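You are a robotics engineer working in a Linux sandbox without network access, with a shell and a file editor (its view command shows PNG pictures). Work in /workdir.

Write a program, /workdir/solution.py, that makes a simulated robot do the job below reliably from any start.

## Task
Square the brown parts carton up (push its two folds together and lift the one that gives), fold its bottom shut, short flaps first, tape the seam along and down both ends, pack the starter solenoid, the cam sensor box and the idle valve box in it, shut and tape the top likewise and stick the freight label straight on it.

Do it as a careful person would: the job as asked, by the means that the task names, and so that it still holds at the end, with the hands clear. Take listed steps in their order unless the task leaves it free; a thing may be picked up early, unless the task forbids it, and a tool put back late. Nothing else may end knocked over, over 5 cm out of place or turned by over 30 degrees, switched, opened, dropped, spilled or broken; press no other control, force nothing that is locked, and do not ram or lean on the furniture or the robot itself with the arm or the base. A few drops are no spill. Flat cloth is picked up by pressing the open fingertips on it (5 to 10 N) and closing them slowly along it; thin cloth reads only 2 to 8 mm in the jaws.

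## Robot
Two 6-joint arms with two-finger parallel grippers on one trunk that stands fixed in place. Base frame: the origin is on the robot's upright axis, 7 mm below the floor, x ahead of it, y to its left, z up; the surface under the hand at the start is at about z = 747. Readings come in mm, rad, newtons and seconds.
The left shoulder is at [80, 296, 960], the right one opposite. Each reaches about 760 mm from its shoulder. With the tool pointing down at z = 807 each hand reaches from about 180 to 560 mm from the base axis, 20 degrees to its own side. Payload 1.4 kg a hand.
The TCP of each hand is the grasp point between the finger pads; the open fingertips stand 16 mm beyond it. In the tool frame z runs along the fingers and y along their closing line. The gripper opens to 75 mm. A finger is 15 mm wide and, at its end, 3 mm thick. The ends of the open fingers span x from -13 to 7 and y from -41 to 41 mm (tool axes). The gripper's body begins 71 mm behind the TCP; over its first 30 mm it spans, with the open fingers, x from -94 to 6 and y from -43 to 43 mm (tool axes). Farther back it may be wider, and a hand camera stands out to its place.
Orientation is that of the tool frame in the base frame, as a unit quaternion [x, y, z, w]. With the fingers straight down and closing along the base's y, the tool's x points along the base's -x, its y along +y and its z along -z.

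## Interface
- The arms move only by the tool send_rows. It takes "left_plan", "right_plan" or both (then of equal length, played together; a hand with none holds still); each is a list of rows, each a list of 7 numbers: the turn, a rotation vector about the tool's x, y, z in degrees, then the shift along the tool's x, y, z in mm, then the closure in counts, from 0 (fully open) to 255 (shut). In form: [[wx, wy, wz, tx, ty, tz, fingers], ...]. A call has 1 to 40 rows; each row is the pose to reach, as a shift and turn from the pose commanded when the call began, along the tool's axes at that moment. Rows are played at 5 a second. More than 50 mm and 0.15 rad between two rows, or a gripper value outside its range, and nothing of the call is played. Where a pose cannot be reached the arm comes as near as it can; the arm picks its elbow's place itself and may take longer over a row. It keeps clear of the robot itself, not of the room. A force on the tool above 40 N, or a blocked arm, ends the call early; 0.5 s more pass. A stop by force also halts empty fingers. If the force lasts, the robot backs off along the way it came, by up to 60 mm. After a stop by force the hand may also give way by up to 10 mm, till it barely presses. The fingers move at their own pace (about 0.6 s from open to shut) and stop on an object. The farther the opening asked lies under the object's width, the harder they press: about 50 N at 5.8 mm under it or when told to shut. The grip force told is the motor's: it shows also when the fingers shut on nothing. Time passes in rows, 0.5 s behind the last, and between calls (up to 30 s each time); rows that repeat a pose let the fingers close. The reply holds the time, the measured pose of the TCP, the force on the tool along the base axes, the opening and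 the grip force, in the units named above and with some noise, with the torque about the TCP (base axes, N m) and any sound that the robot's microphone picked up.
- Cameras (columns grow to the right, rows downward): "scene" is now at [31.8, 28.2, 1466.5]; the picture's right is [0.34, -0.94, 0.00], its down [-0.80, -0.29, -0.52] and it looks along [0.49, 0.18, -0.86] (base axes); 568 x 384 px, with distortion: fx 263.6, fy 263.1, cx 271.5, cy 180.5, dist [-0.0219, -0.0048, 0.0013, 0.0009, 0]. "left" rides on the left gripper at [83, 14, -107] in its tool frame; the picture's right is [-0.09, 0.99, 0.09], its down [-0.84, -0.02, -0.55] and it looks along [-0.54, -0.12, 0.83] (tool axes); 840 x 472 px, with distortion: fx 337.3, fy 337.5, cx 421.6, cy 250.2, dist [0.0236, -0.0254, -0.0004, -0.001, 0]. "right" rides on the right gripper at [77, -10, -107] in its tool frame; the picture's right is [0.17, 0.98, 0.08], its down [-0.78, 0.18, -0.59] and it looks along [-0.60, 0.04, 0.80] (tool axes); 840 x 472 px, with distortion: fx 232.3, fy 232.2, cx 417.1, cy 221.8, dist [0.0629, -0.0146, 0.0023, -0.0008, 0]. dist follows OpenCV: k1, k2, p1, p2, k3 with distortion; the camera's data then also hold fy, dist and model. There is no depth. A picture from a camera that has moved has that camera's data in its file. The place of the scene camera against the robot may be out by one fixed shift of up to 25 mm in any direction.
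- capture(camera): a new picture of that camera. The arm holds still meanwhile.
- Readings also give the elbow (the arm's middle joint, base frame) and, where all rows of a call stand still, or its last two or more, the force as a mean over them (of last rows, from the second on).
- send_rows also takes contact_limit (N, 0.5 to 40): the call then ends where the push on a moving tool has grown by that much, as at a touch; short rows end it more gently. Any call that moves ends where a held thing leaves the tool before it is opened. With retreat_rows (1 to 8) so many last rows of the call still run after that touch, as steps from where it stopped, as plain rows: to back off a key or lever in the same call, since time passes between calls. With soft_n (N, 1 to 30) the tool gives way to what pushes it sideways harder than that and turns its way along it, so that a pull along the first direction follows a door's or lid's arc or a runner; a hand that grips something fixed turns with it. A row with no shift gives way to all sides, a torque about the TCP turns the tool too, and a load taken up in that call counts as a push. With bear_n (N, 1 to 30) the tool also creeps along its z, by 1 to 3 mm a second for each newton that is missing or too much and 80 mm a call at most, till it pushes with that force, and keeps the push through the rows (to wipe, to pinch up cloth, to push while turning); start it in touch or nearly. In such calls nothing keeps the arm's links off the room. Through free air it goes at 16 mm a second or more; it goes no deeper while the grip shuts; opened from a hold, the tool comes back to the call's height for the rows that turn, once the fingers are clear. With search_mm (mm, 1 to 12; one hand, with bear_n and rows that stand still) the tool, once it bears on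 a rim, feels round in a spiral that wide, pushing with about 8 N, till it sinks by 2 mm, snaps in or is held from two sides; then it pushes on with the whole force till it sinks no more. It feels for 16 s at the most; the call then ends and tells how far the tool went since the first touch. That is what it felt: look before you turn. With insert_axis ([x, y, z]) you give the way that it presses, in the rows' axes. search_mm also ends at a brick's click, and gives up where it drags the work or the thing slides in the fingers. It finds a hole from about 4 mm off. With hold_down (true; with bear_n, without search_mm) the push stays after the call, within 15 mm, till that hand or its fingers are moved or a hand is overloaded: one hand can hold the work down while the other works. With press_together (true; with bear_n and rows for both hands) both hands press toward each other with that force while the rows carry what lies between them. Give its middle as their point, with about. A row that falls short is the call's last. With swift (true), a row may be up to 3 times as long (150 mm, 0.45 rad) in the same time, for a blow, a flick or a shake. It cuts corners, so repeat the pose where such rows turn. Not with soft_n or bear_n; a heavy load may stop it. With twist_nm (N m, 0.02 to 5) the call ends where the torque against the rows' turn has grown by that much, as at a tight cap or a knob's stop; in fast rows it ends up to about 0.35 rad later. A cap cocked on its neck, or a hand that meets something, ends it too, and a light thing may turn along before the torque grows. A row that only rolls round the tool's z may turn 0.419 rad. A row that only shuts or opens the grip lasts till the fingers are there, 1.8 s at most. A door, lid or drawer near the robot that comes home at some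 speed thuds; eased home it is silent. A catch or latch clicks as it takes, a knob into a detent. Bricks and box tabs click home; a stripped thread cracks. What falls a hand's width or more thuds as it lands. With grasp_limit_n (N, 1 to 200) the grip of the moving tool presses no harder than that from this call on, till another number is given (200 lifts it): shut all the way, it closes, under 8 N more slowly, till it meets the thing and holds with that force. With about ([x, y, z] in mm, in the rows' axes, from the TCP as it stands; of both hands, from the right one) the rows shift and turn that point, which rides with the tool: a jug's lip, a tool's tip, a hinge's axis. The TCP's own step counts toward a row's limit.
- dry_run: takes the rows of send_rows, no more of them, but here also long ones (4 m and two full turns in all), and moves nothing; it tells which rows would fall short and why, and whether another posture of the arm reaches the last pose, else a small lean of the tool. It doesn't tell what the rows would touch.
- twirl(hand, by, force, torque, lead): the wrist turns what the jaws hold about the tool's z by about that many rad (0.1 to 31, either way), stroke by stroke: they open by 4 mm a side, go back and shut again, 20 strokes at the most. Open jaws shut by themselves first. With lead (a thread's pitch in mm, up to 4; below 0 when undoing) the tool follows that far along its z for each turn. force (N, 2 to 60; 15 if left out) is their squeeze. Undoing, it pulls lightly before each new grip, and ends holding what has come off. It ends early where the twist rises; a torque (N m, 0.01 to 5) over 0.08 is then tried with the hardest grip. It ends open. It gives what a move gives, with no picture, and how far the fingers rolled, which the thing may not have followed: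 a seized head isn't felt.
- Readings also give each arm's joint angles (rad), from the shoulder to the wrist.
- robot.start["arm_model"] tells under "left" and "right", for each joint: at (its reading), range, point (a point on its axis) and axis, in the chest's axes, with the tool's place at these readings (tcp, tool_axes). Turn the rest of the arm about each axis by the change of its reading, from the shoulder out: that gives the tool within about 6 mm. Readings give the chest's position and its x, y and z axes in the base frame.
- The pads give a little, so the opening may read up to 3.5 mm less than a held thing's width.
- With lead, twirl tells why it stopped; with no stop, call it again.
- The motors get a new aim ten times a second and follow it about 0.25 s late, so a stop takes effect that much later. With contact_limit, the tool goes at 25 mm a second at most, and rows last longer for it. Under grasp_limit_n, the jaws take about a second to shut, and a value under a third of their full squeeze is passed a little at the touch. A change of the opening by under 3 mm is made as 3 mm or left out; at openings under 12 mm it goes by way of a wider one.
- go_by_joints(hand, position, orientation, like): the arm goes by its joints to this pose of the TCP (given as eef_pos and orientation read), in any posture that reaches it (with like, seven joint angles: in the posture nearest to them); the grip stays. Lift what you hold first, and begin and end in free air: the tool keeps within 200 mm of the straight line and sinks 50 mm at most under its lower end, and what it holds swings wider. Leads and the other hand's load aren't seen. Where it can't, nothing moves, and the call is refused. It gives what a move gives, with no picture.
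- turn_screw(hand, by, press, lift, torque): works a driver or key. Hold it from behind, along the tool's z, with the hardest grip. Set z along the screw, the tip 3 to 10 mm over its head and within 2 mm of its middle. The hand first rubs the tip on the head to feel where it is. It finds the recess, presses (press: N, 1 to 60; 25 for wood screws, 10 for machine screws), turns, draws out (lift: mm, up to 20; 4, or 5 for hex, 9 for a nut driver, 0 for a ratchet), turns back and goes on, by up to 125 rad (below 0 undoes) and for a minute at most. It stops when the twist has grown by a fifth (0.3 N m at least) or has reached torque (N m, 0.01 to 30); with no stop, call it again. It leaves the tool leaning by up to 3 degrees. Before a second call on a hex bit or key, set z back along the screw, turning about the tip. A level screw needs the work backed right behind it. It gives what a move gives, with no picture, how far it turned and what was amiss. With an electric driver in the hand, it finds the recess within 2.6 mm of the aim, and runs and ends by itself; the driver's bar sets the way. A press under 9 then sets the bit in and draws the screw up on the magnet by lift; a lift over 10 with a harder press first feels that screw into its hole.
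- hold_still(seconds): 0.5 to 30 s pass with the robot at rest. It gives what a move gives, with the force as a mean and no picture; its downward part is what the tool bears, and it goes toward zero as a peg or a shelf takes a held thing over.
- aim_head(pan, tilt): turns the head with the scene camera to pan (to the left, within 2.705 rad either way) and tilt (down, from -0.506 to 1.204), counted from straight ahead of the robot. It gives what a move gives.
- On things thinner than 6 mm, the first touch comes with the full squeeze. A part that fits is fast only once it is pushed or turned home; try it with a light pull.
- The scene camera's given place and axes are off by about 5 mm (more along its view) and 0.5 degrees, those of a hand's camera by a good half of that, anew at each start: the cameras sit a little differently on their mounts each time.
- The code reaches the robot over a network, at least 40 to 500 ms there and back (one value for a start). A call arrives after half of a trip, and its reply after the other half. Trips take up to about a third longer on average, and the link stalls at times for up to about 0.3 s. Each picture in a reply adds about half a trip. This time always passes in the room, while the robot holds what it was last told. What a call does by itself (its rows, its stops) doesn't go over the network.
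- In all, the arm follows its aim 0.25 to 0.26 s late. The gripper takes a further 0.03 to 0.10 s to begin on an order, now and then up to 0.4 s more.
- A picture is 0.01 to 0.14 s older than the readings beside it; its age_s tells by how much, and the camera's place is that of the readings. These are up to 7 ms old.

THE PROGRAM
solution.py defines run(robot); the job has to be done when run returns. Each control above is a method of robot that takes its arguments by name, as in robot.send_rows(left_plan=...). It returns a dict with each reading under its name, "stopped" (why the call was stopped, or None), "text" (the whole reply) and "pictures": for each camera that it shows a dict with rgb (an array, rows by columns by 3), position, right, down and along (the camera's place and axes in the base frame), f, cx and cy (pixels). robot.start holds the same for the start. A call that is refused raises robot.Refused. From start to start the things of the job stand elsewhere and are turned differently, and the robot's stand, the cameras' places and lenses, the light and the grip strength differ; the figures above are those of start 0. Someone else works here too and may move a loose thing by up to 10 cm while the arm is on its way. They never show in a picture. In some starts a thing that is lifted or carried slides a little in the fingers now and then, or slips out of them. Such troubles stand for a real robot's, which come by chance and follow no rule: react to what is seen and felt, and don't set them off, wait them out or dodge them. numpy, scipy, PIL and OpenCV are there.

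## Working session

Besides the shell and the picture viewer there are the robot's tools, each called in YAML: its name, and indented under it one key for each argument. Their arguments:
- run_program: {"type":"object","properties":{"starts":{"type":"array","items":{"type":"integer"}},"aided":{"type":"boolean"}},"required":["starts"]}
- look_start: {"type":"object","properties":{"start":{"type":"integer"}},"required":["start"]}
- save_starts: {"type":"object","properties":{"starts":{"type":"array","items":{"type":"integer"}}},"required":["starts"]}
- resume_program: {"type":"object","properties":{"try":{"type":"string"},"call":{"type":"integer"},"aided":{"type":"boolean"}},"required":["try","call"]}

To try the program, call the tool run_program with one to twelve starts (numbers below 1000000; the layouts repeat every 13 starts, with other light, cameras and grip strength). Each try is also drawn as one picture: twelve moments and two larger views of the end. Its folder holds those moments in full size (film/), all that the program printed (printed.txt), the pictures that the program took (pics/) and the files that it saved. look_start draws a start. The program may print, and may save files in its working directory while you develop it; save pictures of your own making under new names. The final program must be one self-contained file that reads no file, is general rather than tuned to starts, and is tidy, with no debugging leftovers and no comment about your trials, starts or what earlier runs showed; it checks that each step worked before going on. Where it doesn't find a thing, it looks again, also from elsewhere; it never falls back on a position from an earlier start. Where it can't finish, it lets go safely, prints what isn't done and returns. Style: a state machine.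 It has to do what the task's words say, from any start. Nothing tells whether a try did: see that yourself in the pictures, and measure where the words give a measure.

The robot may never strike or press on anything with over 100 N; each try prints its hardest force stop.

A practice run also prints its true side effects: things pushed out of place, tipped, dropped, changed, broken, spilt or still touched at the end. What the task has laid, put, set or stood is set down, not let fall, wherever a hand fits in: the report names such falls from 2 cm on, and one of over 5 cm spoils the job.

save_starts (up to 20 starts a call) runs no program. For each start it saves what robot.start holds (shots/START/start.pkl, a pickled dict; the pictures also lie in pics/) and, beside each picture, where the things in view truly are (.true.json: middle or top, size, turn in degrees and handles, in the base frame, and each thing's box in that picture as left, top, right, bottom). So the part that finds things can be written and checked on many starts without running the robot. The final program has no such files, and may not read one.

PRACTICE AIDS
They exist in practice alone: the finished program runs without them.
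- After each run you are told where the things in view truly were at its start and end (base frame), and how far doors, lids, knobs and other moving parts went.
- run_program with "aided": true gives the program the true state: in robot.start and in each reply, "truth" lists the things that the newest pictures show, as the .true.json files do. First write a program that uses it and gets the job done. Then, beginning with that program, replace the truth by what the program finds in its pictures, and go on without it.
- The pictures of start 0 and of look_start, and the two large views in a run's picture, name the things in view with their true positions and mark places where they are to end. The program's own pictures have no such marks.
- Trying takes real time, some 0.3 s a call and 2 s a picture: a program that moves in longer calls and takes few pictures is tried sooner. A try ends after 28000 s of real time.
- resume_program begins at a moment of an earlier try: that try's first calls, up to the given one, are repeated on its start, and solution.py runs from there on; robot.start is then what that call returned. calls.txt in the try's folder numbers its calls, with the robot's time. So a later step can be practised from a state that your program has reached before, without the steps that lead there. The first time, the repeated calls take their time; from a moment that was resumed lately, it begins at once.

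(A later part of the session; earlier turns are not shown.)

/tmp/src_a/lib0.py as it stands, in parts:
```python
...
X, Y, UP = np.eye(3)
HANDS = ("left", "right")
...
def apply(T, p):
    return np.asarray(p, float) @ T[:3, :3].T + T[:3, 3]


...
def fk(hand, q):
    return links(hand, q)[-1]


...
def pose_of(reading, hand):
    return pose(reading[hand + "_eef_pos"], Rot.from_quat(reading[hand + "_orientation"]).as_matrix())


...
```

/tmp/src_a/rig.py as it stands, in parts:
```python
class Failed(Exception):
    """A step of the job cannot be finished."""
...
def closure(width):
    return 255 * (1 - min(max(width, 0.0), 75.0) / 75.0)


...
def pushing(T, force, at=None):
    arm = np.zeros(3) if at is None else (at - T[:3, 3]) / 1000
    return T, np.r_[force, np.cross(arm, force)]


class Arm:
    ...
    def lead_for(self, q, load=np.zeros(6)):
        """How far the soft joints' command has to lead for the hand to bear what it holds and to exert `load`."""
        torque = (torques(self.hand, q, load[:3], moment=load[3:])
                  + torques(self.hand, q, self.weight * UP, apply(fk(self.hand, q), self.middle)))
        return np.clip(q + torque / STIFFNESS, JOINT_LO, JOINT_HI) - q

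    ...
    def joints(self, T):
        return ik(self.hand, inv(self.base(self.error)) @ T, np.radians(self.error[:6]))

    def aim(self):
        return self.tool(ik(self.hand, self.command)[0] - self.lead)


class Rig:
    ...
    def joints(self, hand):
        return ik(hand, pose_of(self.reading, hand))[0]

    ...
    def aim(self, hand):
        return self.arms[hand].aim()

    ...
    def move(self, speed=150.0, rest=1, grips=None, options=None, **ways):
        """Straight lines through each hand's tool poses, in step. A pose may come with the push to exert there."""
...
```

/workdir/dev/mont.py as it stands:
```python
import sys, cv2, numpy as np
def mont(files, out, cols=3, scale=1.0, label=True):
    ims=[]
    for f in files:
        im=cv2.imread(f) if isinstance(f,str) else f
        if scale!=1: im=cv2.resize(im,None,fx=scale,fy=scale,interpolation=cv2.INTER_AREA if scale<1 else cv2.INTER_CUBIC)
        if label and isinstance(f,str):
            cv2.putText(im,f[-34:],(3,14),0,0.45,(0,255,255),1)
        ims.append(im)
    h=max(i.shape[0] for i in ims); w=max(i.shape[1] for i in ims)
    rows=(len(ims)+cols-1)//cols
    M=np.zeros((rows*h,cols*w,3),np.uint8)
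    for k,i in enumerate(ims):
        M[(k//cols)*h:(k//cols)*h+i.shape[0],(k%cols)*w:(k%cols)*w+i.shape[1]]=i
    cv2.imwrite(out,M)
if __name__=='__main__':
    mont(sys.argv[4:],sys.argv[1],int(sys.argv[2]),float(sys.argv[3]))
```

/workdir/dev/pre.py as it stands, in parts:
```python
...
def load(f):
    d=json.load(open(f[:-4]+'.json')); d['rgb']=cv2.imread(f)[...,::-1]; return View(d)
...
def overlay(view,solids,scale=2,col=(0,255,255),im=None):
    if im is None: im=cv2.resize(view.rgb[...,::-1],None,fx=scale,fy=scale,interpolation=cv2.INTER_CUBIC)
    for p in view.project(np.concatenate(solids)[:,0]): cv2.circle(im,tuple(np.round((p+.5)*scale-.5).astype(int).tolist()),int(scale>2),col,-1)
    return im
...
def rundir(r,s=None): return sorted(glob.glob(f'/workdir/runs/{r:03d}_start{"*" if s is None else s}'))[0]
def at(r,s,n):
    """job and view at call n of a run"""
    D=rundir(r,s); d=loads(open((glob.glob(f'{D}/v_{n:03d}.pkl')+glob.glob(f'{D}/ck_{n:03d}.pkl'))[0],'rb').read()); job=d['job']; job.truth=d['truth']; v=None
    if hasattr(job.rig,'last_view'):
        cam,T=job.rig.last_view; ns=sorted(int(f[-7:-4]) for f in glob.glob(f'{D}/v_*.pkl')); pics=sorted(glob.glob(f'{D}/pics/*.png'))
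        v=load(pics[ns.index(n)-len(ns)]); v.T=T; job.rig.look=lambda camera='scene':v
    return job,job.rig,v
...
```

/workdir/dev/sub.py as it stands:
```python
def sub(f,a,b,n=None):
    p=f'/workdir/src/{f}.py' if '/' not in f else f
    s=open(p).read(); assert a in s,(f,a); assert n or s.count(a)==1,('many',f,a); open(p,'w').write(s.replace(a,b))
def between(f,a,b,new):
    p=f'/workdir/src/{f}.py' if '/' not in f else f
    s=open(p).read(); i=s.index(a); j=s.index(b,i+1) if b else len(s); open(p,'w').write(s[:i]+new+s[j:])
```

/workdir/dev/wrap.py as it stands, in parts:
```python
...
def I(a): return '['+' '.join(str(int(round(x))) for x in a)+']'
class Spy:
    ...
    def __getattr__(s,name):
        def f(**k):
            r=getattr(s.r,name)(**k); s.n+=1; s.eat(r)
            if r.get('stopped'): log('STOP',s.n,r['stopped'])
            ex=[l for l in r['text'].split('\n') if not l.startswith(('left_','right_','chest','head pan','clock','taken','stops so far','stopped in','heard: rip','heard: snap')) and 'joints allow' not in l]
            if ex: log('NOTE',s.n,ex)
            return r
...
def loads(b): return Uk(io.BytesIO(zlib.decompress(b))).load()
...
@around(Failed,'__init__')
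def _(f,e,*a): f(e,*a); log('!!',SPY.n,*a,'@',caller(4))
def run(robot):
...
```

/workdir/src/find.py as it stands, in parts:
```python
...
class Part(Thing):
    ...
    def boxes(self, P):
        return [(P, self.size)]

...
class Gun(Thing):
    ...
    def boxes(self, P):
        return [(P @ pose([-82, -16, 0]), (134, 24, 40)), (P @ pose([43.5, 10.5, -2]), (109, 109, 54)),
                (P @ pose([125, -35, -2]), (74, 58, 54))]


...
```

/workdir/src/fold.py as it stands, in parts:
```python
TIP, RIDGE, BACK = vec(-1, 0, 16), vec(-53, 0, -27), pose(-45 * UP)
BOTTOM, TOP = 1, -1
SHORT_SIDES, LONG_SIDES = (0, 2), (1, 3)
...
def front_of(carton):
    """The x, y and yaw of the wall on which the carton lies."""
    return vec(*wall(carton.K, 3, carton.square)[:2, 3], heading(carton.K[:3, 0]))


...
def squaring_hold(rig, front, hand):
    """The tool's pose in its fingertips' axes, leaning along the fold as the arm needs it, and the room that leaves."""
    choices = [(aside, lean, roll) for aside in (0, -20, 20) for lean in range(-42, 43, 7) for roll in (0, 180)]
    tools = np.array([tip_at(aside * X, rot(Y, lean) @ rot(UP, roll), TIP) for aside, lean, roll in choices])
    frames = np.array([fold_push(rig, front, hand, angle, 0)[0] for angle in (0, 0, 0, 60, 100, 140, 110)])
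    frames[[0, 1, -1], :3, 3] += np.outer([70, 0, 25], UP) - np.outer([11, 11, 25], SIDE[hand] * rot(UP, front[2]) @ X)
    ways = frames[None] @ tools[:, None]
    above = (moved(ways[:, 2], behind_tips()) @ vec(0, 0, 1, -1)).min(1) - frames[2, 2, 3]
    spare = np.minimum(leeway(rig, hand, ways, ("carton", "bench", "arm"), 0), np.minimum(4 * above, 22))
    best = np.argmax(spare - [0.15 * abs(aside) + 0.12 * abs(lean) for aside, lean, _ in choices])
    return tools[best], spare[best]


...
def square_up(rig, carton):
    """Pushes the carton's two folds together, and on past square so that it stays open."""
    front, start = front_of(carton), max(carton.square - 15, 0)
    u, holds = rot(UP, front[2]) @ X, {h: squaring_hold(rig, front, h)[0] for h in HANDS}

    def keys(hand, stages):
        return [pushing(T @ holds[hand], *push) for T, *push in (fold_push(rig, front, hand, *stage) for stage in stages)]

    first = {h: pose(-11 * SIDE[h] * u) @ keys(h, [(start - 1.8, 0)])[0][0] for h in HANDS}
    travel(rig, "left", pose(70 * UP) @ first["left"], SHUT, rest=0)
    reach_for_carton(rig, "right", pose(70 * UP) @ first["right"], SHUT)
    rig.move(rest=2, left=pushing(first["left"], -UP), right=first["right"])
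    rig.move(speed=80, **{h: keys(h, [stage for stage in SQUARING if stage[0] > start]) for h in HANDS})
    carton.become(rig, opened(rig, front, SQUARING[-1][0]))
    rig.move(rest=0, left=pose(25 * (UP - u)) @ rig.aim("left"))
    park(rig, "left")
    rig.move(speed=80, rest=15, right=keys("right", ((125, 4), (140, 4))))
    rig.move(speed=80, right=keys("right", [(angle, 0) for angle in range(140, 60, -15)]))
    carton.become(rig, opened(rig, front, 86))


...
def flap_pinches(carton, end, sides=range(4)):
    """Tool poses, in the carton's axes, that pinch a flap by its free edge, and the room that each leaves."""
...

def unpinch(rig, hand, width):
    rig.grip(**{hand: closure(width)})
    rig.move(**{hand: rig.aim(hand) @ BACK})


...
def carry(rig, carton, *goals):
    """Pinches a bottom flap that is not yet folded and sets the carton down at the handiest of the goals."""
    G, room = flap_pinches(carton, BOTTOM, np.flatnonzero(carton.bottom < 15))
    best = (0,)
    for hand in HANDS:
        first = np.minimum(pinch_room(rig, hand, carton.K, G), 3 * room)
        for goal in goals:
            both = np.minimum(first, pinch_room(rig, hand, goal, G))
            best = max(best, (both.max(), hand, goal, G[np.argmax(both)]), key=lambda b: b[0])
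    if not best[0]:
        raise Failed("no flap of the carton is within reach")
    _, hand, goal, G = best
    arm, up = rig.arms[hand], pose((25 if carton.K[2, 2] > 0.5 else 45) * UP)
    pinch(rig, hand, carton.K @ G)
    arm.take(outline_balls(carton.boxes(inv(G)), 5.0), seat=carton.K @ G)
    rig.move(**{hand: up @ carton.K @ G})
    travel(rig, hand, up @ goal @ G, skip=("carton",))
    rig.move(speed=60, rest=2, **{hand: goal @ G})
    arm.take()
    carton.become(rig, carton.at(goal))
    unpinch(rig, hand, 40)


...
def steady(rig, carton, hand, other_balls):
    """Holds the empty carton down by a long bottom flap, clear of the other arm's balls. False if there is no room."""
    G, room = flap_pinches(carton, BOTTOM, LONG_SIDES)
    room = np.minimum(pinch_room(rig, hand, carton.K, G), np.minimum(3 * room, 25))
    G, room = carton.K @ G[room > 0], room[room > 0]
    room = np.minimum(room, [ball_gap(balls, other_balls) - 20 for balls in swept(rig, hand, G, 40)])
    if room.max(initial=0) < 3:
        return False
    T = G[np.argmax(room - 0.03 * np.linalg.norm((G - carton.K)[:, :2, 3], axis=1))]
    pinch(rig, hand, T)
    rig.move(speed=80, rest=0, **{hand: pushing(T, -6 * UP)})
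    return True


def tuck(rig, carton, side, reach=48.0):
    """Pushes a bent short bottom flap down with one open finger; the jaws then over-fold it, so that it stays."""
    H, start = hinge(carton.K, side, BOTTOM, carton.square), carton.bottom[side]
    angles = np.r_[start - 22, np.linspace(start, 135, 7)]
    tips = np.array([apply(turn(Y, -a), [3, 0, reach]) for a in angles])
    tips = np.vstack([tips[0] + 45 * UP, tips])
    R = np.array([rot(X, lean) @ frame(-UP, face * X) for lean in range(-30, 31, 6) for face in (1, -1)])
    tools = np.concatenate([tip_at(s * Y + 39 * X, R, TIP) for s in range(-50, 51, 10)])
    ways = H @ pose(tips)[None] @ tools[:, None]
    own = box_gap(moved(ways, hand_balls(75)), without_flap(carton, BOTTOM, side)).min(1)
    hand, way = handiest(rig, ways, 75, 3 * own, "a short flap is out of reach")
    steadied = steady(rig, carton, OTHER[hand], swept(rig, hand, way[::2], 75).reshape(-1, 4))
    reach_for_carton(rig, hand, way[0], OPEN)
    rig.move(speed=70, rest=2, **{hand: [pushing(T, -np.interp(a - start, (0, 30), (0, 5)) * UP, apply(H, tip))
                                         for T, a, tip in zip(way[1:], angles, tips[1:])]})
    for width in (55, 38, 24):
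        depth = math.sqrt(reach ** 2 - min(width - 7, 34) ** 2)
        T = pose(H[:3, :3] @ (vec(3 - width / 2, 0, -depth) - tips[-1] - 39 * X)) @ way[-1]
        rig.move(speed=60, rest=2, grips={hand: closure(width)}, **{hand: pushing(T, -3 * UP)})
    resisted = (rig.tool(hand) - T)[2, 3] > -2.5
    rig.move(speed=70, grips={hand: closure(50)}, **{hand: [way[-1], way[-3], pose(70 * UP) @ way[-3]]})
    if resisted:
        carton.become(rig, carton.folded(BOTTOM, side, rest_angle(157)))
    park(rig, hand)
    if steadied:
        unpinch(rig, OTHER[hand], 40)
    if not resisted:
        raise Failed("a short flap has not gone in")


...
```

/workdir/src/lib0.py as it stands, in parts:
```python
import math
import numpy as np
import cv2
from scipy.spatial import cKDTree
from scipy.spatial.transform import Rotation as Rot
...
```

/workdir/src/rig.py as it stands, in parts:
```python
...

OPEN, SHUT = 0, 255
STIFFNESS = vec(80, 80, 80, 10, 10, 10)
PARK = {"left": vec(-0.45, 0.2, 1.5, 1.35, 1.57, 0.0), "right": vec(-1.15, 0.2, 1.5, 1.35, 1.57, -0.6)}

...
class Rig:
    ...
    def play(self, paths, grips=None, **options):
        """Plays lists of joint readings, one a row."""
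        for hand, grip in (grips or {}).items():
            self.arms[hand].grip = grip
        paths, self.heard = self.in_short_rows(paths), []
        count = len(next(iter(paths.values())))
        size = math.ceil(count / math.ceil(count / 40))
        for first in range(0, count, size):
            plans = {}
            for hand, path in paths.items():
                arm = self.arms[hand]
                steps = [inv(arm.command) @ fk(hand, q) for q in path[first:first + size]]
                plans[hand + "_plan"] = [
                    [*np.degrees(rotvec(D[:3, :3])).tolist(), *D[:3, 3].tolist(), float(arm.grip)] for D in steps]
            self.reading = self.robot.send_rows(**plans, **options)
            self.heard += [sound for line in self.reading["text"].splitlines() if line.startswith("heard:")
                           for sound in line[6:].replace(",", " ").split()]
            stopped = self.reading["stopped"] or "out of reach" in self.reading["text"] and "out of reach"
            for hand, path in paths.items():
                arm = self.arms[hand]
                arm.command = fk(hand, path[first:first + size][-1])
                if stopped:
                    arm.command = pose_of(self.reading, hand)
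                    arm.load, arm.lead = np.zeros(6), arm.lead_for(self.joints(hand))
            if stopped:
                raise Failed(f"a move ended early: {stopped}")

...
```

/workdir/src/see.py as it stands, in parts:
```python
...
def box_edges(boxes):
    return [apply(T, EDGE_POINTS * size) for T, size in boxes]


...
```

```bash
cd /workdir; cat > /tmp/e.py <<'E'
exec(open('/workdir/dev/sub.py').read())
sub('rig','''

OPEN, SHUT = 0, 255''','''

class Slipped(Failed):
    """What the fingers held has left them."""


OPEN, SHUT = 0, 255''')
sub('rig','''            for hand, path in paths.items():
                arm = self.arms[hand]
                arm.command = fk(hand, path[first:first + size][-1])
                if stopped:
                    arm.command = pose_of(self.reading, hand)
                    arm.load, arm.lead = np.zeros(6), arm.lead_for(self.joints(hand))
            if stopped:
                raise Failed(f"a move ended early: {stopped}")
''','''            for hand, arm in self.arms.items():
                if self.reading["stopped"] or stopped and hand in paths:
                    arm.command = pose_of(self.reading, hand)
                    arm.load, arm.lead = np.zeros(6), arm.lead_for(self.joints(hand))
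                elif hand in paths:
                    arm.command = fk(hand, paths[hand][first:first + size][-1])
            if stopped:
                raise (Slipped if "left the tool" in stopped else Failed)(f"a move ended early, {stopped.split(';')[0]}")
''')
sub('lib0','import math\n','import math\nfrom contextlib import suppress\n\n')
sub('fold','''        rig.move(speed=60, rest=2, grips={hand: closure(width)}, **{hand: pushing(T, -3 * UP)})
''','''        with suppress(Slipped):
            rig.move(speed=60, rest=2, grips={hand: closure(width)}, **{hand: pushing(T, -3 * UP)})
''')
sub('fold','''def unpinch(rig, hand, width):
''','''def unpinch(rig, hand, width):
    if rig.arms[hand].load.any():
        rig.move(**{hand: rig.aim(hand)})
''')
sub('fold','''by a long bottom flap, clear''','''by an unfolded bottom flap, clear''')
sub('fold','''    G, room = flap_pinches(carton, BOTTOM, LONG_SIDES)
''','''    G, room = flap_pinches(carton, BOTTOM, np.flatnonzero(carton.bottom < 15))
''')
sub('fold','max(carton.square - 15, 0)','max(carton.square - 15, 2)')
sub('fold','[(start - 1.8, 0)]','[(start, 0)]')
sub('fold','if stage[0] > start]','if stage[0] >= start]')
sub('fold','for angle in (0, 0, 0, 60, 100, 140, 110)','for angle in (2, 2, 2, 60, 100, 140, 110)')
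E
python3 /tmp/e.py; sed -i "s/f(e,\*a); log('!!',SPY.n,\*a,/f(e,*a); log('!!',SPY.n,a[0][:110],/; s/            if r.get('stopped'): log('STOP',s.n,r\['stopped'\])//" dev/wrap.py; ./mk TRIES=3 UNTIL=done
```

```text
(no output)
```

run_program:
  starts: [0,6,8]
  aided: true

```text
start 0: the program ran to its end; ended at 1289 s after 480 calls; force stops 1, the hardest at 40 N; side effects: none; picture: runs/081_start0/film.png
truly, at the start (base frame, mm): starter solenoid middle [343.0, 258.0, 771.0], turned -37.0 degrees; brown parts carton inside top [429.0, 1.0, 830.0], turned -106.0 degrees; cam sensor box middle [445.0, 380.0, 765.0], turned 40.0 degrees; idle valve box middle [448.0, 285.0, 770.0], turned -88.0 degrees; freight label middle [559.0, 237.0, 822.0], turned -125.0 degrees; brown parts carton back bottom flap middle [340.0, -140.0, 758.0], turned to 0.0 degrees (shut 90.0, open 0.0); brown parts carton front bottom flap middle [384.0, 13.0, 748.0], turned to 0.0 degrees (shut 90.0, open 0.0); brown parts carton left bottom flap middle [397.0, 46.0, 755.0], turned to 0.0 degrees (shut 90.0, open 0.0); brown parts carton back wall middle [427.0, -165.0, 758.0], turned to 178.0 degrees (shut 90.0, open 0.0); brown parts carton left wall middle [481.0, 22.0, 755.0], turned to 2.0 degrees (shut 90.0, open 0.0); brown parts carton back top flap middle [515.0, -191.0, 758.0], turned to 0.0 degrees (shut 90.0, open 0.0); label feeder middle [580.0, 222.0, 784.0], turned -125.0 degrees; brown parts carton front top flap middle [559.0, -37.0, 748.0], turned to 0.0 degrees (shut 90.0, open 0.0); brown parts carton left top flap middle [565.0, -2.0, 755.0], turned to 0.0 degrees (shut 90.0, open 0.0)
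truly, at the end (base frame, mm): brown parts carton inside top [501.0, -129.0, 754.0], turned -33.0 degrees; idle valve box middle [433.0, -88.0, 777.0], turned 148.0 degrees; freight label middle [492.0, -156.0, 852.0], turned -123.0 degrees; label feeder middle [580.0, 222.0, 784.0], turned -125.0 degrees
truly, parts that move: brown parts carton back bottom flap turns from 90 (shut) to 0 (open) degrees: 0 at the start, -2.4 to 90.3 on the way, 90 at the end; brown parts carton front bottom flap turns from 90 (shut) to 0 (open) degrees: 0 at the start, 0 to 90.3 on the way, 90 at the end; brown parts carton left bottom flap turns from 90 (shut) to 0 (open) degrees: 0 at the start, -5.7 to 153.3 on the way, 89.7 at the end; brown parts carton back wall turns from 90 (shut) to 0 (open) degrees: 178 at the start, 45 to 178 on the way, 90.1 at the end; brown parts carton left wall turns from 90 (shut) to 0 (open) degrees: 2 at the start, 2 to 135 on the way, 89.9 at the end; brown parts carton back top flap turns from 90 (shut) to 0 (open) degrees: 0 at the start, -0.7 to 90.3 on the way, 90.2 at the end; brown parts carton front top flap turns from 90 (shut) to 0 (open) degrees: 0 at the start, -4.2 to 90.3 on the way, 90.2 at the end; brown parts carton left top flap turns from 90 (shut) to 0 (open) degrees: 0 at the start, -0.5 to 115.2 on the way, 89.9 at the end
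Trouble in squaring the carton up: a move ended early, stopped in row 5 (left hand): the force on the tool passed its limit at 40 N (the readings are from after the stop).
Trouble in taping the bottom: the tape does not stick to the far end.

start 6: the program ran to its end; ended at 217 s after 102 calls; force stops 3, the hardest at 41 N; side effects: wj carton back is still touched; picture: runs/081_start6/film.png
truly, at the start (base frame, mm): starter solenoid middle [554.0, 126.0, 767.0], turned 176.0 degrees; brown parts carton inside top [459.0, -88.0, 828.0], turned -112.0 degrees; cam sensor box middle [575.0, 363.0, 765.0], turned -165.0 degrees; idle valve box middle [439.0, 149.0, 770.0], turned -160.0 degrees; freight label middle [680.0, 131.0, 819.0], turned -93.0 degrees; brown parts carton back bottom flap middle [356.0, -220.0, 755.0], turned to 0.0 degrees (shut 90.0, open 0.0); brown parts carton right bottom flap middle [347.0, -254.0, 749.0], turned to -0.0 degrees (shut 90.0, open 0.0); brown parts carton front bottom flap middle [415.0, -71.0, 746.0], turned to 0.0 degrees (shut 90.0, open 0.0); brown parts carton left bottom flap middle [432.0, -40.0, 753.0], turned to 0.0 degrees (shut 90.0, open 0.0); brown parts carton back wall middle [441.0, -253.0, 755.0], turned to 178.0 degrees (shut 90.0, open 0.0); brown parts carton left wall middle [513.0, -72.0, 753.0], turned to 2.0 degrees (shut 90.0, open 0.0); brown parts carton back top flap middle [526.0, -287.0, 755.0], turned to 0.0 degrees (shut 90.0, open 0.0); brown parts carton front top flap middle [585.0, -139.0, 746.0], turned to 0.0 degrees (shut 90.0, open 0.0); brown parts carton left top flap middle [594.0, -104.0, 753.0], turned to 0.0 degrees (shut 90.0, open 0.0)
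truly, at the end (base frame, mm): brown parts carton middle [446.0, -140.0, 749.0], turned -120.0 degrees; starter solenoid middle [554.0, 126.0, 767.0], turned 176.0 degrees; brown parts carton inside top [406.0, -120.0, 831.0], turned -120.0 degrees; cam sensor box middle [575.0, 363.0, 765.0], turned -165.0 degrees; idle valve box middle [439.0, 149.0, 770.0], turned -160.0 degrees; freight label middle [680.0, 131.0, 819.0], turned -93.0 degrees; brown parts carton right wall middle [348.0, -309.0, 746.0], turned to 2.0 degrees (shut 90.0, open 0.0); brown parts carton left wall middle [464.0, -110.0, 757.0], turned to 2.0 degrees (shut 90.0, open 0.0); brown parts carton back wall middle [366.0, -279.0, 754.0], turned to 178.0 degrees (shut 90.0, open 0.0); brown parts carton left top flap middle [539.0, -154.0, 757.0], turned to 0.1 degrees (shut 90.0, open 0.0); brown parts carton left bottom flap middle [388.0, -66.0, 757.0], turned to 0.4 degrees (shut 90.0, open 0.0); brown parts carton right bottom flap middle [272.0, -265.0, 746.0], turned to 0.0 degrees (shut 90.0, open 0.0); brown parts carton back top flap middle [444.0, -325.0, 754.0], turned to 0.1 degrees (shut 90.0, open 0.0); brown parts carton front top flap middle [525.0, -186.0, 749.0], turned to 0.3 degrees (shut 90.0, open 0.0); brown parts carton back bottom flap middle [287.0, -233.0, 754.0], turned to 0.1 degrees (shut 90.0, open 0.0); brown parts carton front bottom flap middle [367.0, -94.0, 749.0], turned to 0.0 degrees (shut 90.0, open 0.0)
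truly, parts that move: brown parts carton back bottom flap turns from 90 (shut) to 0 (open) degrees: 0 at the start, 0 to 0.1 on the way, 0.1 at the end; brown parts carton right bottom flap turns from 90 (shut) to 0 (open) degrees: -0 at the start, -0 to -0 on the way, 0 at the end; brown parts carton front bottom flap turns from 90 (shut) to 0 (open) degrees: 0 at the start, 0 to 0.1 on the way, 0 at the end; brown parts carton left bottom flap turns from 90 (shut) to 0 (open) degrees: 0 at the start, 0 to 0.4 on the way, 0.4 at the end; brown parts carton back wall turns from 90 (shut) to 0 (open) degrees: 178 at the start, 159.5 to 178 on the way, 178 at the end; brown parts carton left wall turns from 90 (shut) to 0 (open) degrees: 2 at the start, 2 to 20.5 on the way, 2 at the end; brown parts carton back top flap turns from 90 (shut) to 0 (open) degrees: 0 at the start, 0 to 0.5 on the way, 0.1 at the end; brown parts carton front top flap turns from 90 (shut) to 0 (open) degrees: 0 at the start, 0 to 0.3 on the way, 0.3 at the end
Trouble in squaring the carton up: a move ended early, stopped in row 5 (left hand): the force on the tool passed its limit at 40 N (the readings are from after the stop).
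Trouble in squaring the carton up: a move ended early, stopped in row 16 (left hand): the force on the tool passed its limit at 40 N (the readings are from after the stop).
Trouble in squaring the carton up: a move ended early, stopped in row 5 (right hand): the force on the tool passed its limit at 41 N (the readings are from after the stop).

start 8: the program ran to its end; ended at 180 s after 90 calls; force stops 3, the hardest at 40 N; side effects: the hand isn't clear of wj carton; picture: runs/081_start8/film.png
truly, at the start (base frame, mm): brown parts carton middle [378.0, -123.0, 734.0], turned -96.0 degrees; starter solenoid middle [320.0, 281.0, 756.0], turned 68.0 degrees; brown parts carton inside top [334.0, -118.0, 816.0], turned -96.0 degrees; cam sensor box middle [309.0, 148.0, 752.0], turned 46.0 degrees; idle valve box middle [412.0, 137.0, 757.0], turned 110.0 degrees; freight label middle [549.0, 137.0, 808.0], turned -69.0 degrees; brown parts carton left wall middle [382.0, -88.0, 741.0], turned to 2.0 degrees (shut 90.0, open 0.0); brown parts carton front bottom flap middle [287.0, -113.0, 734.0], turned to 0.0 degrees (shut 90.0, open 0.0); brown parts carton left bottom flap middle [295.0, -79.0, 741.0], turned to 0.0 degrees (shut 90.0, open 0.0); brown parts carton back wall middle [362.0, -282.0, 744.0], turned to 178.0 degrees (shut 90.0, open 0.0); brown parts carton front top flap middle [469.0, -132.0, 734.0], turned to 0.0 degrees (shut 90.0, open 0.0); brown parts carton left top flap middle [469.0, -97.0, 741.0], turned to 0.0 degrees (shut 90.0, open 0.0); brown parts carton back bottom flap middle [271.0, -272.0, 744.0], turned to 0.0 degrees (shut 90.0, open 0.0); brown parts carton back top flap middle [453.0, -291.0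, 744.0], turned to 0.0 degrees (shut 90.0, open 0.0); label feeder middle [574.0, 146.0, 770.0], turned -69.0 degrees; red tape gun middle [470.0, -464.0, 761.0], turned -20.0 degrees
truly, at the end (base frame, mm): brown parts carton middle [405.0, -149.0, 734.0], turned -113.0 degrees; starter solenoid middle [320.0, 281.0, 756.0], turned 68.0 degrees; brown parts carton inside top [363.0, -131.0, 816.0], turned -113.0 degrees; cam sensor box middle [309.0, 148.0, 752.0], turned 46.0 degrees; idle valve box middle [412.0, 137.0, 757.0], turned 110.0 degrees; freight label middle [549.0, 137.0, 808.0], turned -69.0 degrees; brown parts carton right wall middle [328.0, -328.0, 737.0], turned to 2.0 degrees (shut 90.0, open 0.0); brown parts carton left wall middle [418.0, -116.0, 741.0], turned to 2.0 degrees (shut 90.0, open 0.0); brown parts carton left bottom flap middle [338.0, -82.0, 741.0], turned to 0.4 degrees (shut 90.0, open 0.0); brown parts carton right bottom flap middle [248.0, -294.0, 737.0], turned to -0.0 degrees (shut 90.0, open 0.0); brown parts carton back wall middle [342.0, -296.0, 744.0], turned to 178.0 degrees (shut 90.0, open 0.0); brown parts carton left top flap middle [499.0, -150.0, 741.0], turned to 0.0 degrees (shut 90.0, open 0.0); brown parts carton back bottom flap middle [258.0, -260.0, 744.0], turned to 0.0 degrees (shut 90.0, open 0.0); brown parts carton front bottom flap middle [320.0, -113.0, 734.0], turned to -0.0 degrees (shut 90.0, open 0.0); brown parts carton back top flap middle [426.0, -332.0, 743.0], turned to 0.5 degrees (shut 90.0, open 0.0); brown parts carton front top flap middle [489.0, -184.0, 734.0], turned to 0.0 degrees (shut 90.0, open 0.0)
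truly, parts that move: brown parts carton left wall turns from 90 (shut) to 0 (open) degrees: 2 at the start, 2 to 2 on the way, 2 at the end; brown parts carton front bottom flap turns from 90 (shut) to 0 (open) degrees: 0 at the start, 0 to 0 on the way, -0 at the end; brown parts carton left bottom flap turns from 90 (shut) to 0 (open) degrees: 0 at the start, 0 to 0.4 on the way, 0.4 at the end; brown parts carton back wall turns from 90 (shut) to 0 (open) degrees: 178 at the start, 178 to 178 on the way, 178 at the end; brown parts carton front top flap turns from 90 (shut) to 0 (open) degrees: 0 at the start, 0 to 0 on the way, 0 at the end; brown parts carton left top flap turns from 90 (shut) to 0 (open) degrees: 0 at the start, 0 to 0 on the way, 0 at the end; brown parts carton back bottom flap turns from 90 (shut) to 0 (open) degrees: 0 at the start, 0 to 0 on the way, 0 at the end; brown parts carton back top flap turns from 90 (shut) to 0 (open) degrees: 0 at the start, 0 to 0.5 on the way, 0.5 at the end
Trouble in squaring the carton up: a move ended early, stopped in row 5 (left hand): the force on the tool passed its limit at 40 N (the readings are from after the stop).
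Trouble in squaring the carton up: a move ended early, stopped in row 5 (left hand): the force on the tool passed its limit at 40 N (the readings are from after the stop).
Trouble in squaring the carton up: a move ended early, stopped in row 5 (left hand): the force on the tool passed its limit at 40 N (the readings are from after the stop).
```

```bash
cd /workdir; for s in 6 8 0; do grep -E "square_up<|!!|seen" runs/081_start$s/moves.txt | head -14 | cut -c1-130; echo; done; sed -n '/== .* stand/,$p' runs/081_start0/log.txt | cut -c1-130
```

```text
56  seen 0 [462 -180 -112] d [0 0 0] 2 [0 0 0 0] [90] |  |[500 -105 746] y-112 t0
64  seen 0 [440 -220 -112] d [-2 0 0] 2 [0 0 0 0] [94] | W=2  |[480 -145 746] y-112 t0
  68 square_up<square l[514 -15 765] d[-2 2 5] r[0 1 0] F[-1 2 4] o0.0 r[355 -414 764] d[1 0 2] r[0 0 0] F[0 0 0] o0.0
!! 70 a move ended early, stopped in row 5 (left hand): the force on the tool passed its limit at 40 N (the readings @ square_up<s
  70 square_up<square l[518 -27 767] d[0 0 0] r[0 0 0] F[0 0 0] o0.0 r[354 -382 832] d[0 0 0] r[0 0 0] F[-1 0 0] o0.0
77  seen 0 [410 -204 -121] d [-30 16 -8] 2 [0 0 0 0] [58] | W=6  |[459 -131 746] y-120 t0
  81 square_up<square l[523 -26 765] d[-8 -2 5] r[-1 1 -1] F[-1 2 4] o0.0 r[321 -388 764] d[9 5 3] r[1 -2 0] F[-1 0 2] o0.0
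!! 82 a move ended early, stopped in row 16 (left hand): the force on the tool passed its limit at 40 N (the reading @ square_up<s
  82 square_up<square l[531 -35 768] d[0 0 0] r[0 0 0] F[0 0 0] o0.0 r[315 -384 774] d[0 0 0] r[0 0 0] F[0 -1 1] o0.0
90  seen 0 [397 -190 -121] d [-14 14 -1] 2 [0 0 0 0] [79] | W=3  |[447 -119 746] y-120 t0
98  seen 0 [395 -211 -121] d [-2 -1 0] 2 [0 0 0 0] [81] | W=2  |[446 -141 746] y-121 t0
!! 102 a move ended early, stopped in row 5 (right hand): the force on the tool passed its limit at 41 N (the reading @ square_up<
  102 square_up<square l[505 -35 767] d[0 0 0] r[0 0 0] F[0 0 0] o0.0 r[309 -390 772] d[0 0 0] r[0 0 0] F[1 -1 1] o0.0

56  seen 0 [385 -203 -96] d [0 0 0] 2 [0 0 0 0] [95] | W=2  |[378 -123 734] y-96 t0
64  seen 0 [389 -223 -113] d [4 -1 -1] 2 [0 0 0 0] [91] | W=2  |[404 -149 734] y-113 t0
!! 68 a move ended early, stopped in row 5 (left hand): the force on the tool passed its limit at 40 N (the readings @ square_up<s
  68 square_up<square l[459 -22 753] d[0 0 0] r[0 0 0] F[0 0 0] o0.0 r[300 -416 755] d[0 0 0] r[0 0 0] F[0 0 1] o0.0
75  seen 0 [389 -223 -113] d [0 0 0] 2 [0 0 0 0] [93] | W=2  |[405 -149 734] y-113 t0
!! 79 a move ended early, stopped in row 5 (left hand): the force on the tool passed its limit at 40 N (the readings @ square_up<s
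  79 square_up<square l[459 -18 751] d[0 0 0] r[0 0 0] F[-2 0 1] o0.0 r[301 -417 759] d[0 0 0] r[0 0 0] F[-1 0 -2] o0.0
86  seen 0 [389 -223 -113] d [0 0 0] 2 [0 0 0 0] [93] | W=2  |[405 -149 734] y-113 t0
!! 90 a move ended early, stopped in row 5 (left hand): the force on the tool passed its limit at 40 N (the readings @ square_up<s
  90 square_up<square l[459 -17 752] d[0 0 0] r[0 0 0] F[0 1 2] o0.0 r[301 -417 760] d[0 0 0] r[0 0 0] F[1 0 0] o0.0

56  seen 0 [444 -82 -106] d [0 0 0] 2 [0 0 0 0] [97] |  |[472 -12 748] y-106 t0
64  seen 0 [424 -141 -107] d [0 1 -1] 2 [0 0 0 0] [96] |  |[452 -71 748] y-107 t0
!! 68 a move ended early, stopped in row 5 (left hand): the force on the tool passed its limit at 40 N (the readings @ square_up<s
  68 square_up<square l[454 74 768] d[0 0 0] r[0 0 0] F[0 -1 0] o0.0 r[355 -341 771] d[0 0 0] r[0 0 0] F[0 0 0] o0.0
75  seen 0 [424 -141 -107] d [0 0 0] 2 [0 0 0 0] [97] |  |[452 -71 748] y-107 t0
  79 square_up<square l[456 77 764] d[0 3 2] r[1 0 0] F[-4 2 4] o0.0 r[355 -340 768] d[1 1 3] r[0 0 0] F[1 0 1] o0.0
  81 square_up<square l[453 65 763] d[-1 1 2] r[0 0 -1] F[-1 4 2] o0.0 r[426 -120 908] d[7 8 3] r[1 -2 1] F[-2 -3 4] o0.0
  82 square_up<square l[459 91 779] d[-1 3 -7] r[1 1 1] F[-1 0 -2] o0.0
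  84 square_up<square r[440 -61 867] d[1 2 10] r[0 -1 0] F[-2 -3 3] o0.0
  85 square_up<square r[383 -243 898] d[0 1 1] r[0 0 0] F[1 0 0] o0.0
87  seen 0 [455 -49 -105] d [10 20 2] 89 [0 0 0 0] [99 15 16 23] | W=88  |[461 -53 748] y-105 t0
98  seen 0 [436 -114 94] d [-4 -4 4] 84 [0 0 0 0] [91 12] |  |[524 -121 878] y93 t90
108  seen 0 [447 -117 101] d [11 -3 7] 84 [26 0 0 0] [93 89] |  |[535 -119 878] y98 t90
126  seen 0 [445 -118 101] d [-2 -1 0] 86 [88 0 0 0] [88 88] |  |[533 -116 878] y99 t90

== 87 stand 0 203 s cpu 14
87 carry [440 -110 90] [440 -110 105]
98  seen 0 [436 -114 94] d [-4 -4 4] 84 [0 0 0 0] [91 12] |  |[524 -121 878] y93 t90
== 98 fold_bottom_short 0 238 s cpu 19
98 bend 1 0
108  seen 0 [447 -117 101] d [11 -3 7] 84 [26 0 0 0] [93 89] |  |[535 -119 878] y98 t90
108 tuck 0
108 steady
126  seen 0 [445 -118 101] d [-2 -1 0] 86 [88 0 0 0] [88 88] |  |[533 -116 878] y99 t90
126 bend 1 2
136  seen 0 [438 -115 104] d [-6 3 3] 87 [88 0 24 0] [94 84] |  |[527 -107 878] y103 t90
136 tuck 2
136 steady
!! 147 a move ended early, stopped in row 3 (right hand): the held thing left the tool @ tuck<fold_bottom_short<step<run
153  seen 0 [436 -114 106] d [-2 1 2] 86 [88 0 88 0] [94 94] |  |[525 -105 878] y104 t90
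== 153 fold_bottom_long 0 368 s cpu 23
153  place settle [498 -105 143] 20
153 carry [498 -105 143]
164  seen 0 [502 -107 144] d [4 -2 1] 86 [88 0 88 0] [83] |  |[558 -51 878] y143 t90
164 bend 1 1
174  seen 0 [506 -107 145] d [4 1 2] 86 [88 36 88 0] [86 76] |  |[560 -49 878] y144 t90
174 bend 1 3
184  seen 0 [505 -107 145] d [-1 0 0] 87 [88 36 88 36] [85 73] |  |[559 -48 878] y144 t90
184 press_shut 1
190  seen 0 [496 -123 146] d [-9 -16 1] 87 [88 48 88 47] [79 84] |  |[548 -64 878] y145 t90
== 190 tape_bottom 0 463 s cpu 28
190 tape 1
192  confirm gun [430 -570 32] [433 -572 32] 1.0 0.76 T[441 -573 776 32 0]
196  grasp [-2.   0.1  0.3] [ 0.  -0.2  0. ] 1.0
203  grasp [ 0.5  0.2 -0.3] [0. 1. 0.] 1.0
!! 205 the tape does not stick to the far end @ up_the_far_end<tape<tape<tape_bottom
== 205 tape_bottom 1 499 s cpu 29
215  seen 0 [436 -86 142] d [-60 37 -4] 88 [88 50 88 47] [81 81] |  |[493 -30 878] y141 t90
215 seek_all_over
216  locate gun [432 -572 33] 1.0 0.92 T[442 -576 776 32 0]
216 tape 1
218  confirm gun [432 -572 33] [434 -574 32] 1.0 0.75 T[442 -576 776 32 0]
222  grasp [-1.3 -0.1  0.7] [ 0. -1.  0.] 1.0
229  grasp [ 0.3  0.2 -0.7] [0. 1. 0.] 1.0
256  seen 0 [438 -87 143] d [1 -1 1] 90 [90 90 90 90] [81 73] |  |[493 -30 878] y141 t90
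== 256 turn_over 0 636 s cpu 32
256  place settle [395 -75 175] 22
256 drag [395 -75 175]
264  seen 0 [438 -87 143] d [43 -12 -32] 90 [90 90 90 90] [84] |  |[493 -30 878] y141 t90
264 drag [395 -75 175]
272  seen 0 [437 -87 143] d [42 -12 -32] 90 [90 90 90 90] [81] |  |[493 -30 878] y141 t90
272 roll_over
282  seen 0 [432 -87 -27] d [-6 1 10] 90 [0 0 0 0] [85 53 78] |  |[475 -21 799] y-29 t90
== 282 pack 0 724 s cpu 36
282 put_in [1 0 0]
284  confirm starter solenoid [335 259 -13] [335 266 -35] 1.07 0.66 T[343 258 771 -37 0]
294  seen 0 [432 -87 -27] d [0 0 0] 90 [0 0 0 0] [85] |  |[475 -21 799] y-29 t90
== 294 pack 0 761 s cpu 37
294 restage [2 0 0]
294  place restage [370 180 -140] 21
296  confirm cam sensor box [439 386 -140] [439 385 -140] 0.92 0.95 T[445 380 765 40 0]
304 put_in [2 0 0]
306  confirm cam sensor box [370 180 40] [368 184 40] 0.92 0.84 T[372 177 765 -140 0]
316  seen 0 [432 -87 -27] d [0 0 0] 90 [0 0 0 0] [85] |  |[475 -21 799] y-29 t90
== 316 pack 0 827 s cpu 43
316 put_in [5 0 0]
318  confirm idle valve box [444 292 91] [444 292 92] 0.92 0.93 T[448 285 770 -88 0]
328  seen 0 [432 -87 -27] d [0 0 0] 90 [0 0 0 0] [83] |  |[475 -21 799] y-29 t90
== 328 pack 0 866 s cpu 46
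== 328 fold_top_short 0 866 s cpu 46
328  place settle [445 -105 -75] 25
328 tow [445 -105 -75]
338  seen 0 [442 -106 -72] d [-3 -1 3] 90 [0 0 0 0] [99] |  |[526 -90 799] y-74 t90
338 bend -1 0
348  seen 0 [435 -103 -70] d [-7 3 2] 90 [26 0 0 0] [99 89] |  |[519 -84 799] y-71 t90
348 push_down -1 0
354  seen 0 [435 -103 -71] d [0 0 0] 90 [62 0 0 0] [97 98] |  |[519 -84 799] y-71 t90
354 bend -1 2
364  seen 0 [435 -104 -71] d [0 0 0] 90 [62 0 26 0] [99 92] |  |[519 -84 799] y-71 t90
364 push_down -1 2
370  seen 0 [435 -104 -71] d [0 0 0] 90 [62 0 62 0] [99 99] |  |[519 -84 799] y-71 t90
370 latch
NOTE 376 ['the right forearm leant on something, up to 9 N']
NOTE 377 ['the right forearm leant on something, up to 9 N']
NOTE 378 ['the right forearm leant on something, up to 8 N']
385  seen 0 [435 -105 -70] d [0 -1 1] 90 [86 27 86 0] [96 82] |  |[520 -83 799] y-71 t90
== 385 fold_top_long 0 1018 s cpu 55
385  place settle [498 -105 -37] 16
385 tow [498 -105 -37]
395  seen 0 [501 -108 -38] d [3 -3 -1] 90 [86 27 86 0] [98] |  |[556 -50 799] y-39 t90
395 bend -1 3
405  seen 0 [505 -109 -35] d [3 -1 3] 90 [86 26 86 36] [96 74] |  |[556 -50 799] y-36 t90
405 press_shut -1
411  seen 0 [498 -122 -32] d [-7 -13 2] 90 [86 46 86 47] [96 95] |  |[546 -60 799] y-33 t90
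== 411 tape_top 0 1086 s cpu 59
411 tape -1
413  confirm gun [434 -574 32] [436 -576 32] 1.0 0.74 T[444 -577 776 32 0]
417  grasp [-2.1  0.3  0.3] [0.  0.1 0. ] 1.0
424  grasp [ 0.  -0.2 -0.2] [0.  0.9 0. ] 1.0
451  seen 0 [498 -122 -33] d [0 0 0] 90 [90 90 90 90] [94 91] |  |[546 -60 799] y-33 t90
== 451 stick_label 0 1194 s cpu 61
451 lay_label
453  confirm feeder [553 244 -35] [554 243 -36] 1.0 0.97 T[559 237 822 -125 0]
463  locate feeder False 1.0 0.88 T[492 -156 852 -123 0]
463  seen 0 [497 -122 -33] d [-1 0 0] 90 [90 90 90 90] [93] |  |[546 -60 799] y-33 t90
463 rub_label
470  locate feeder False 1.0 0.88 T[492 -156 852 -123 0]
470  seen 0 [497 -122 -33] d [0 0 0] 90 [90 90 90 90] [94] |  |[546 -60 799] y-33 t90
== 470 put_gun_back 0 1268 s cpu 62
470 move_gun [539 -381 -37]
472  confirm gun [436 -576 32] [436 -579 33] 1.0 0.59 T[445 -581 776 33 0]
479 seek_all_over
480  locate gun [538 -382 -37] 1.0 0.92 T[548 -392 776 -37 0]
END 480 done 1289 s cpu 62
```

View /workdir/runs/081_start0/film.png

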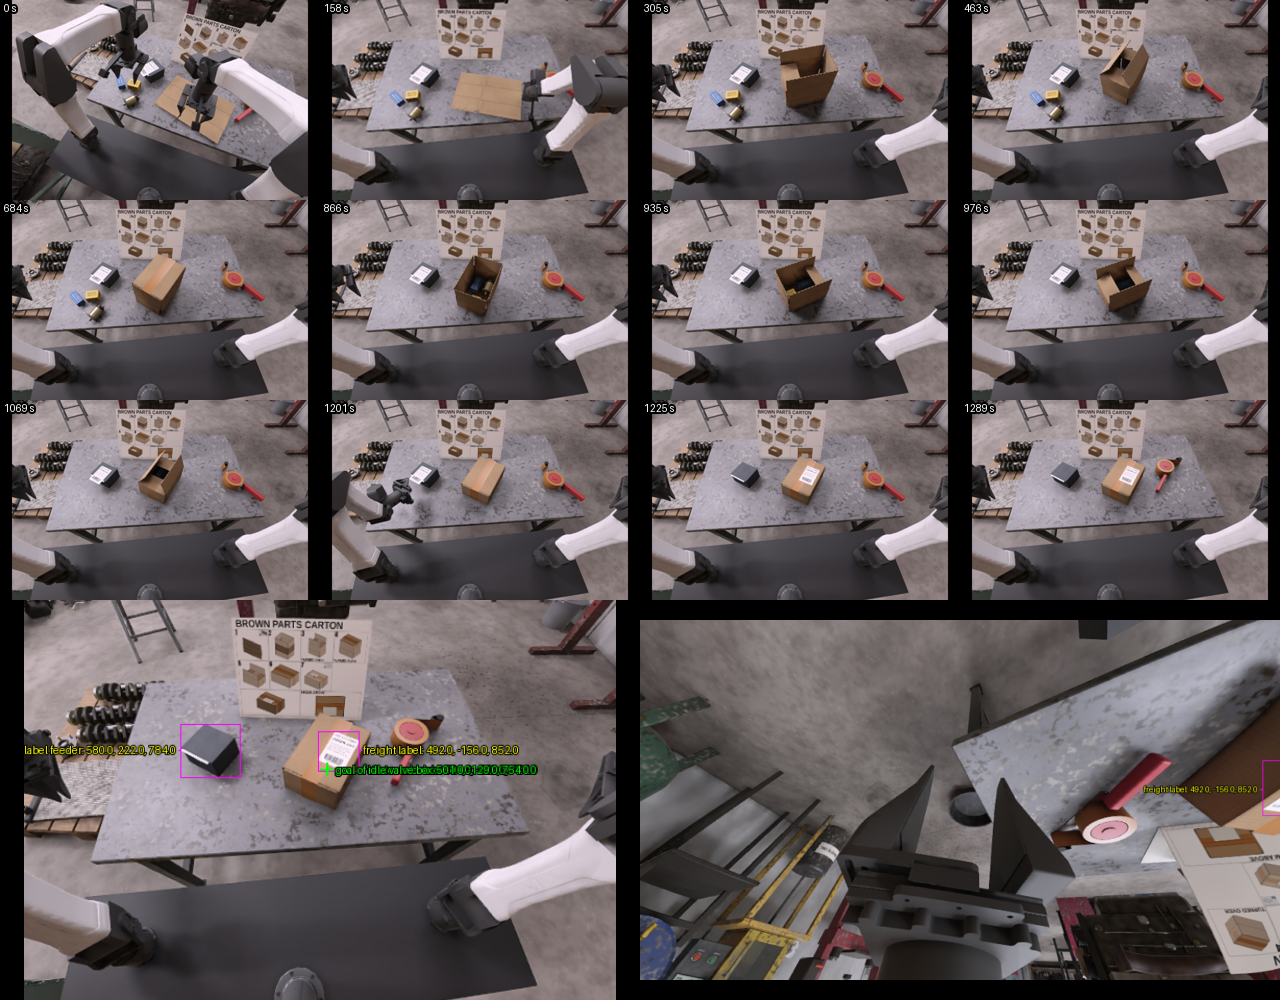

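```bash
cd /workdir; cat > /tmp/a.py <<'E'
exec(open('/workdir/dev/pre.py').read())
ims=[]
for n in (67,77,80,90):
    job,rig,v=at(81,6,n)
    if n in(77,90): job=loads(open(f'{rundir(81,6)}/ck_{n:03d}.pkl','rb').read())['job']
    ims.append(overlay(v,box_edges(job.carton.boxes()),3)[330:800,550:1200])
mont(ims,'/tmp/m.jpg',2)
for r,s,n in ((79,0,89),(79,6,83),(80,0,64),(80,6,75),(80,9,75),(81,0,75),(81,6,64),(81,6,77),(80,8,64),(81,8,64)):
    job=loads(open(f'{rundir(r,s)}/ck_{n:03d}.pkl','rb').read())['job']; rig=job.rig; f=front_of(job.carton)
    print(r,s,I(f),[(I(apply(T,TIP)[:1]),round(np.degrees(np.arcsin(T[0,2]))),round(T[1,1]),round(x)) for T,x in (squaring_hold(rig,f,h) for h in HANDS)])
E
python3 /tmp/a.py; grep -E "square_up<|!!|seen" runs/080_start8/moves.txt | cut -c1-130
```

```text
79 0 [451 -102 -120] [('[0]', -21, 1, 22), ('[-20]', -35, 1, 19)]
79 6 [481 -190 -115] [('[0]', -28, 1, 22), ('[0]', -14, 1, 22)]
80 0 [446 -66 -107] [('[20]', -42, 1, 18), ('[0]', -28, 1, 22)]
80 6 [493 -143 -113] [('[0]', -28, 1, 14), ('[0]', -28, 1, 22)]
80 9 [401 -187 -111] [('[0]', -7, 1, 22), ('[-20]', -14, 1, 22)]
81 0 [447 -64 -107] [('[20]', -42, 1, 15), ('[0]', -28, 1, 22)]
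81 6 [470 -146 -112] [('[0]', -21, 1, 20), ('[0]', -21, 1, 22)]
81 6 [451 -135 -121] [('[-20]', -28, 1, 17), ('[-20]', -28, 1, 22)]
80 8 [429 -147 -104] [('[0]', -28, 1, 16), ('[0]', -14, 1, 22)]
81 8 [420 -150 -113] [('[0]', -35, 1, 16), ('[0]', -14, 1, 22)]
56  seen 0 [385 -203 -96] d [0 0 0] 2 [0 0 0 0] [94] | W=2  |[378 -123 734] y-96 t0
64  seen 0 [409 -225 -104] d [4 -2 -1] 2 [0 0 0 0] [91] | W=2  |[414 -146 734] y-105 t0
!! 68 a move ended early: stopped in row 5 (right hand): the force on the tool passed its limit at 40 N (the readings are from aft
  68 square_up<square l[450 -11 753] d[0 0 0] r[0 0 0] F[0 0 -1] o0.0 r[353 -429 752] d[0 0 0] r[0 0 0] F[0 -2 0] o0.0
75  seen 0 [409 -225 -104] d [0 0 0] 2 [0 0 0 0] [92] | W=2  |[414 -146 734] y-105 t0
  79 square_up<square l[454 -11 750] d[0 2 5] r[0 0 0] F[-1 0 2] o0.0 r[354 -430 751] d[1 -1 12] r[0 0 0] F[-4 2 16] o0.0
!! 81 a move ended early: stopped in row 1 (left hand): the force on the tool passed its limit at 40 N (the readings are from afte
  81 square_up<square l[460 -26 751] d[0 0 0] r[0 0 0] F[2 -1 0] o0.0 r[354 -410 802] d[0 0 0] r[0 0 0] F[0 -1 0] o0.0
88  seen 0 [378 -214 -109] d [-32 11 -5] 2 [0 0 0 0] [87] | W=2  |[389 -137 734] y-109 t0
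!! 92 a move ended early: stopped in row 4 (right hand): the force on the tool passed its limit at 51 N (the readings are from aft
  92 square_up<square l[440 -4 757] d[0 0 0] r[0 0 0] F[2 -1 -1] o0.0 r[304 -405 751] d[0 0 0] r[0 0 0] F[1 -1 0] o0.0
```

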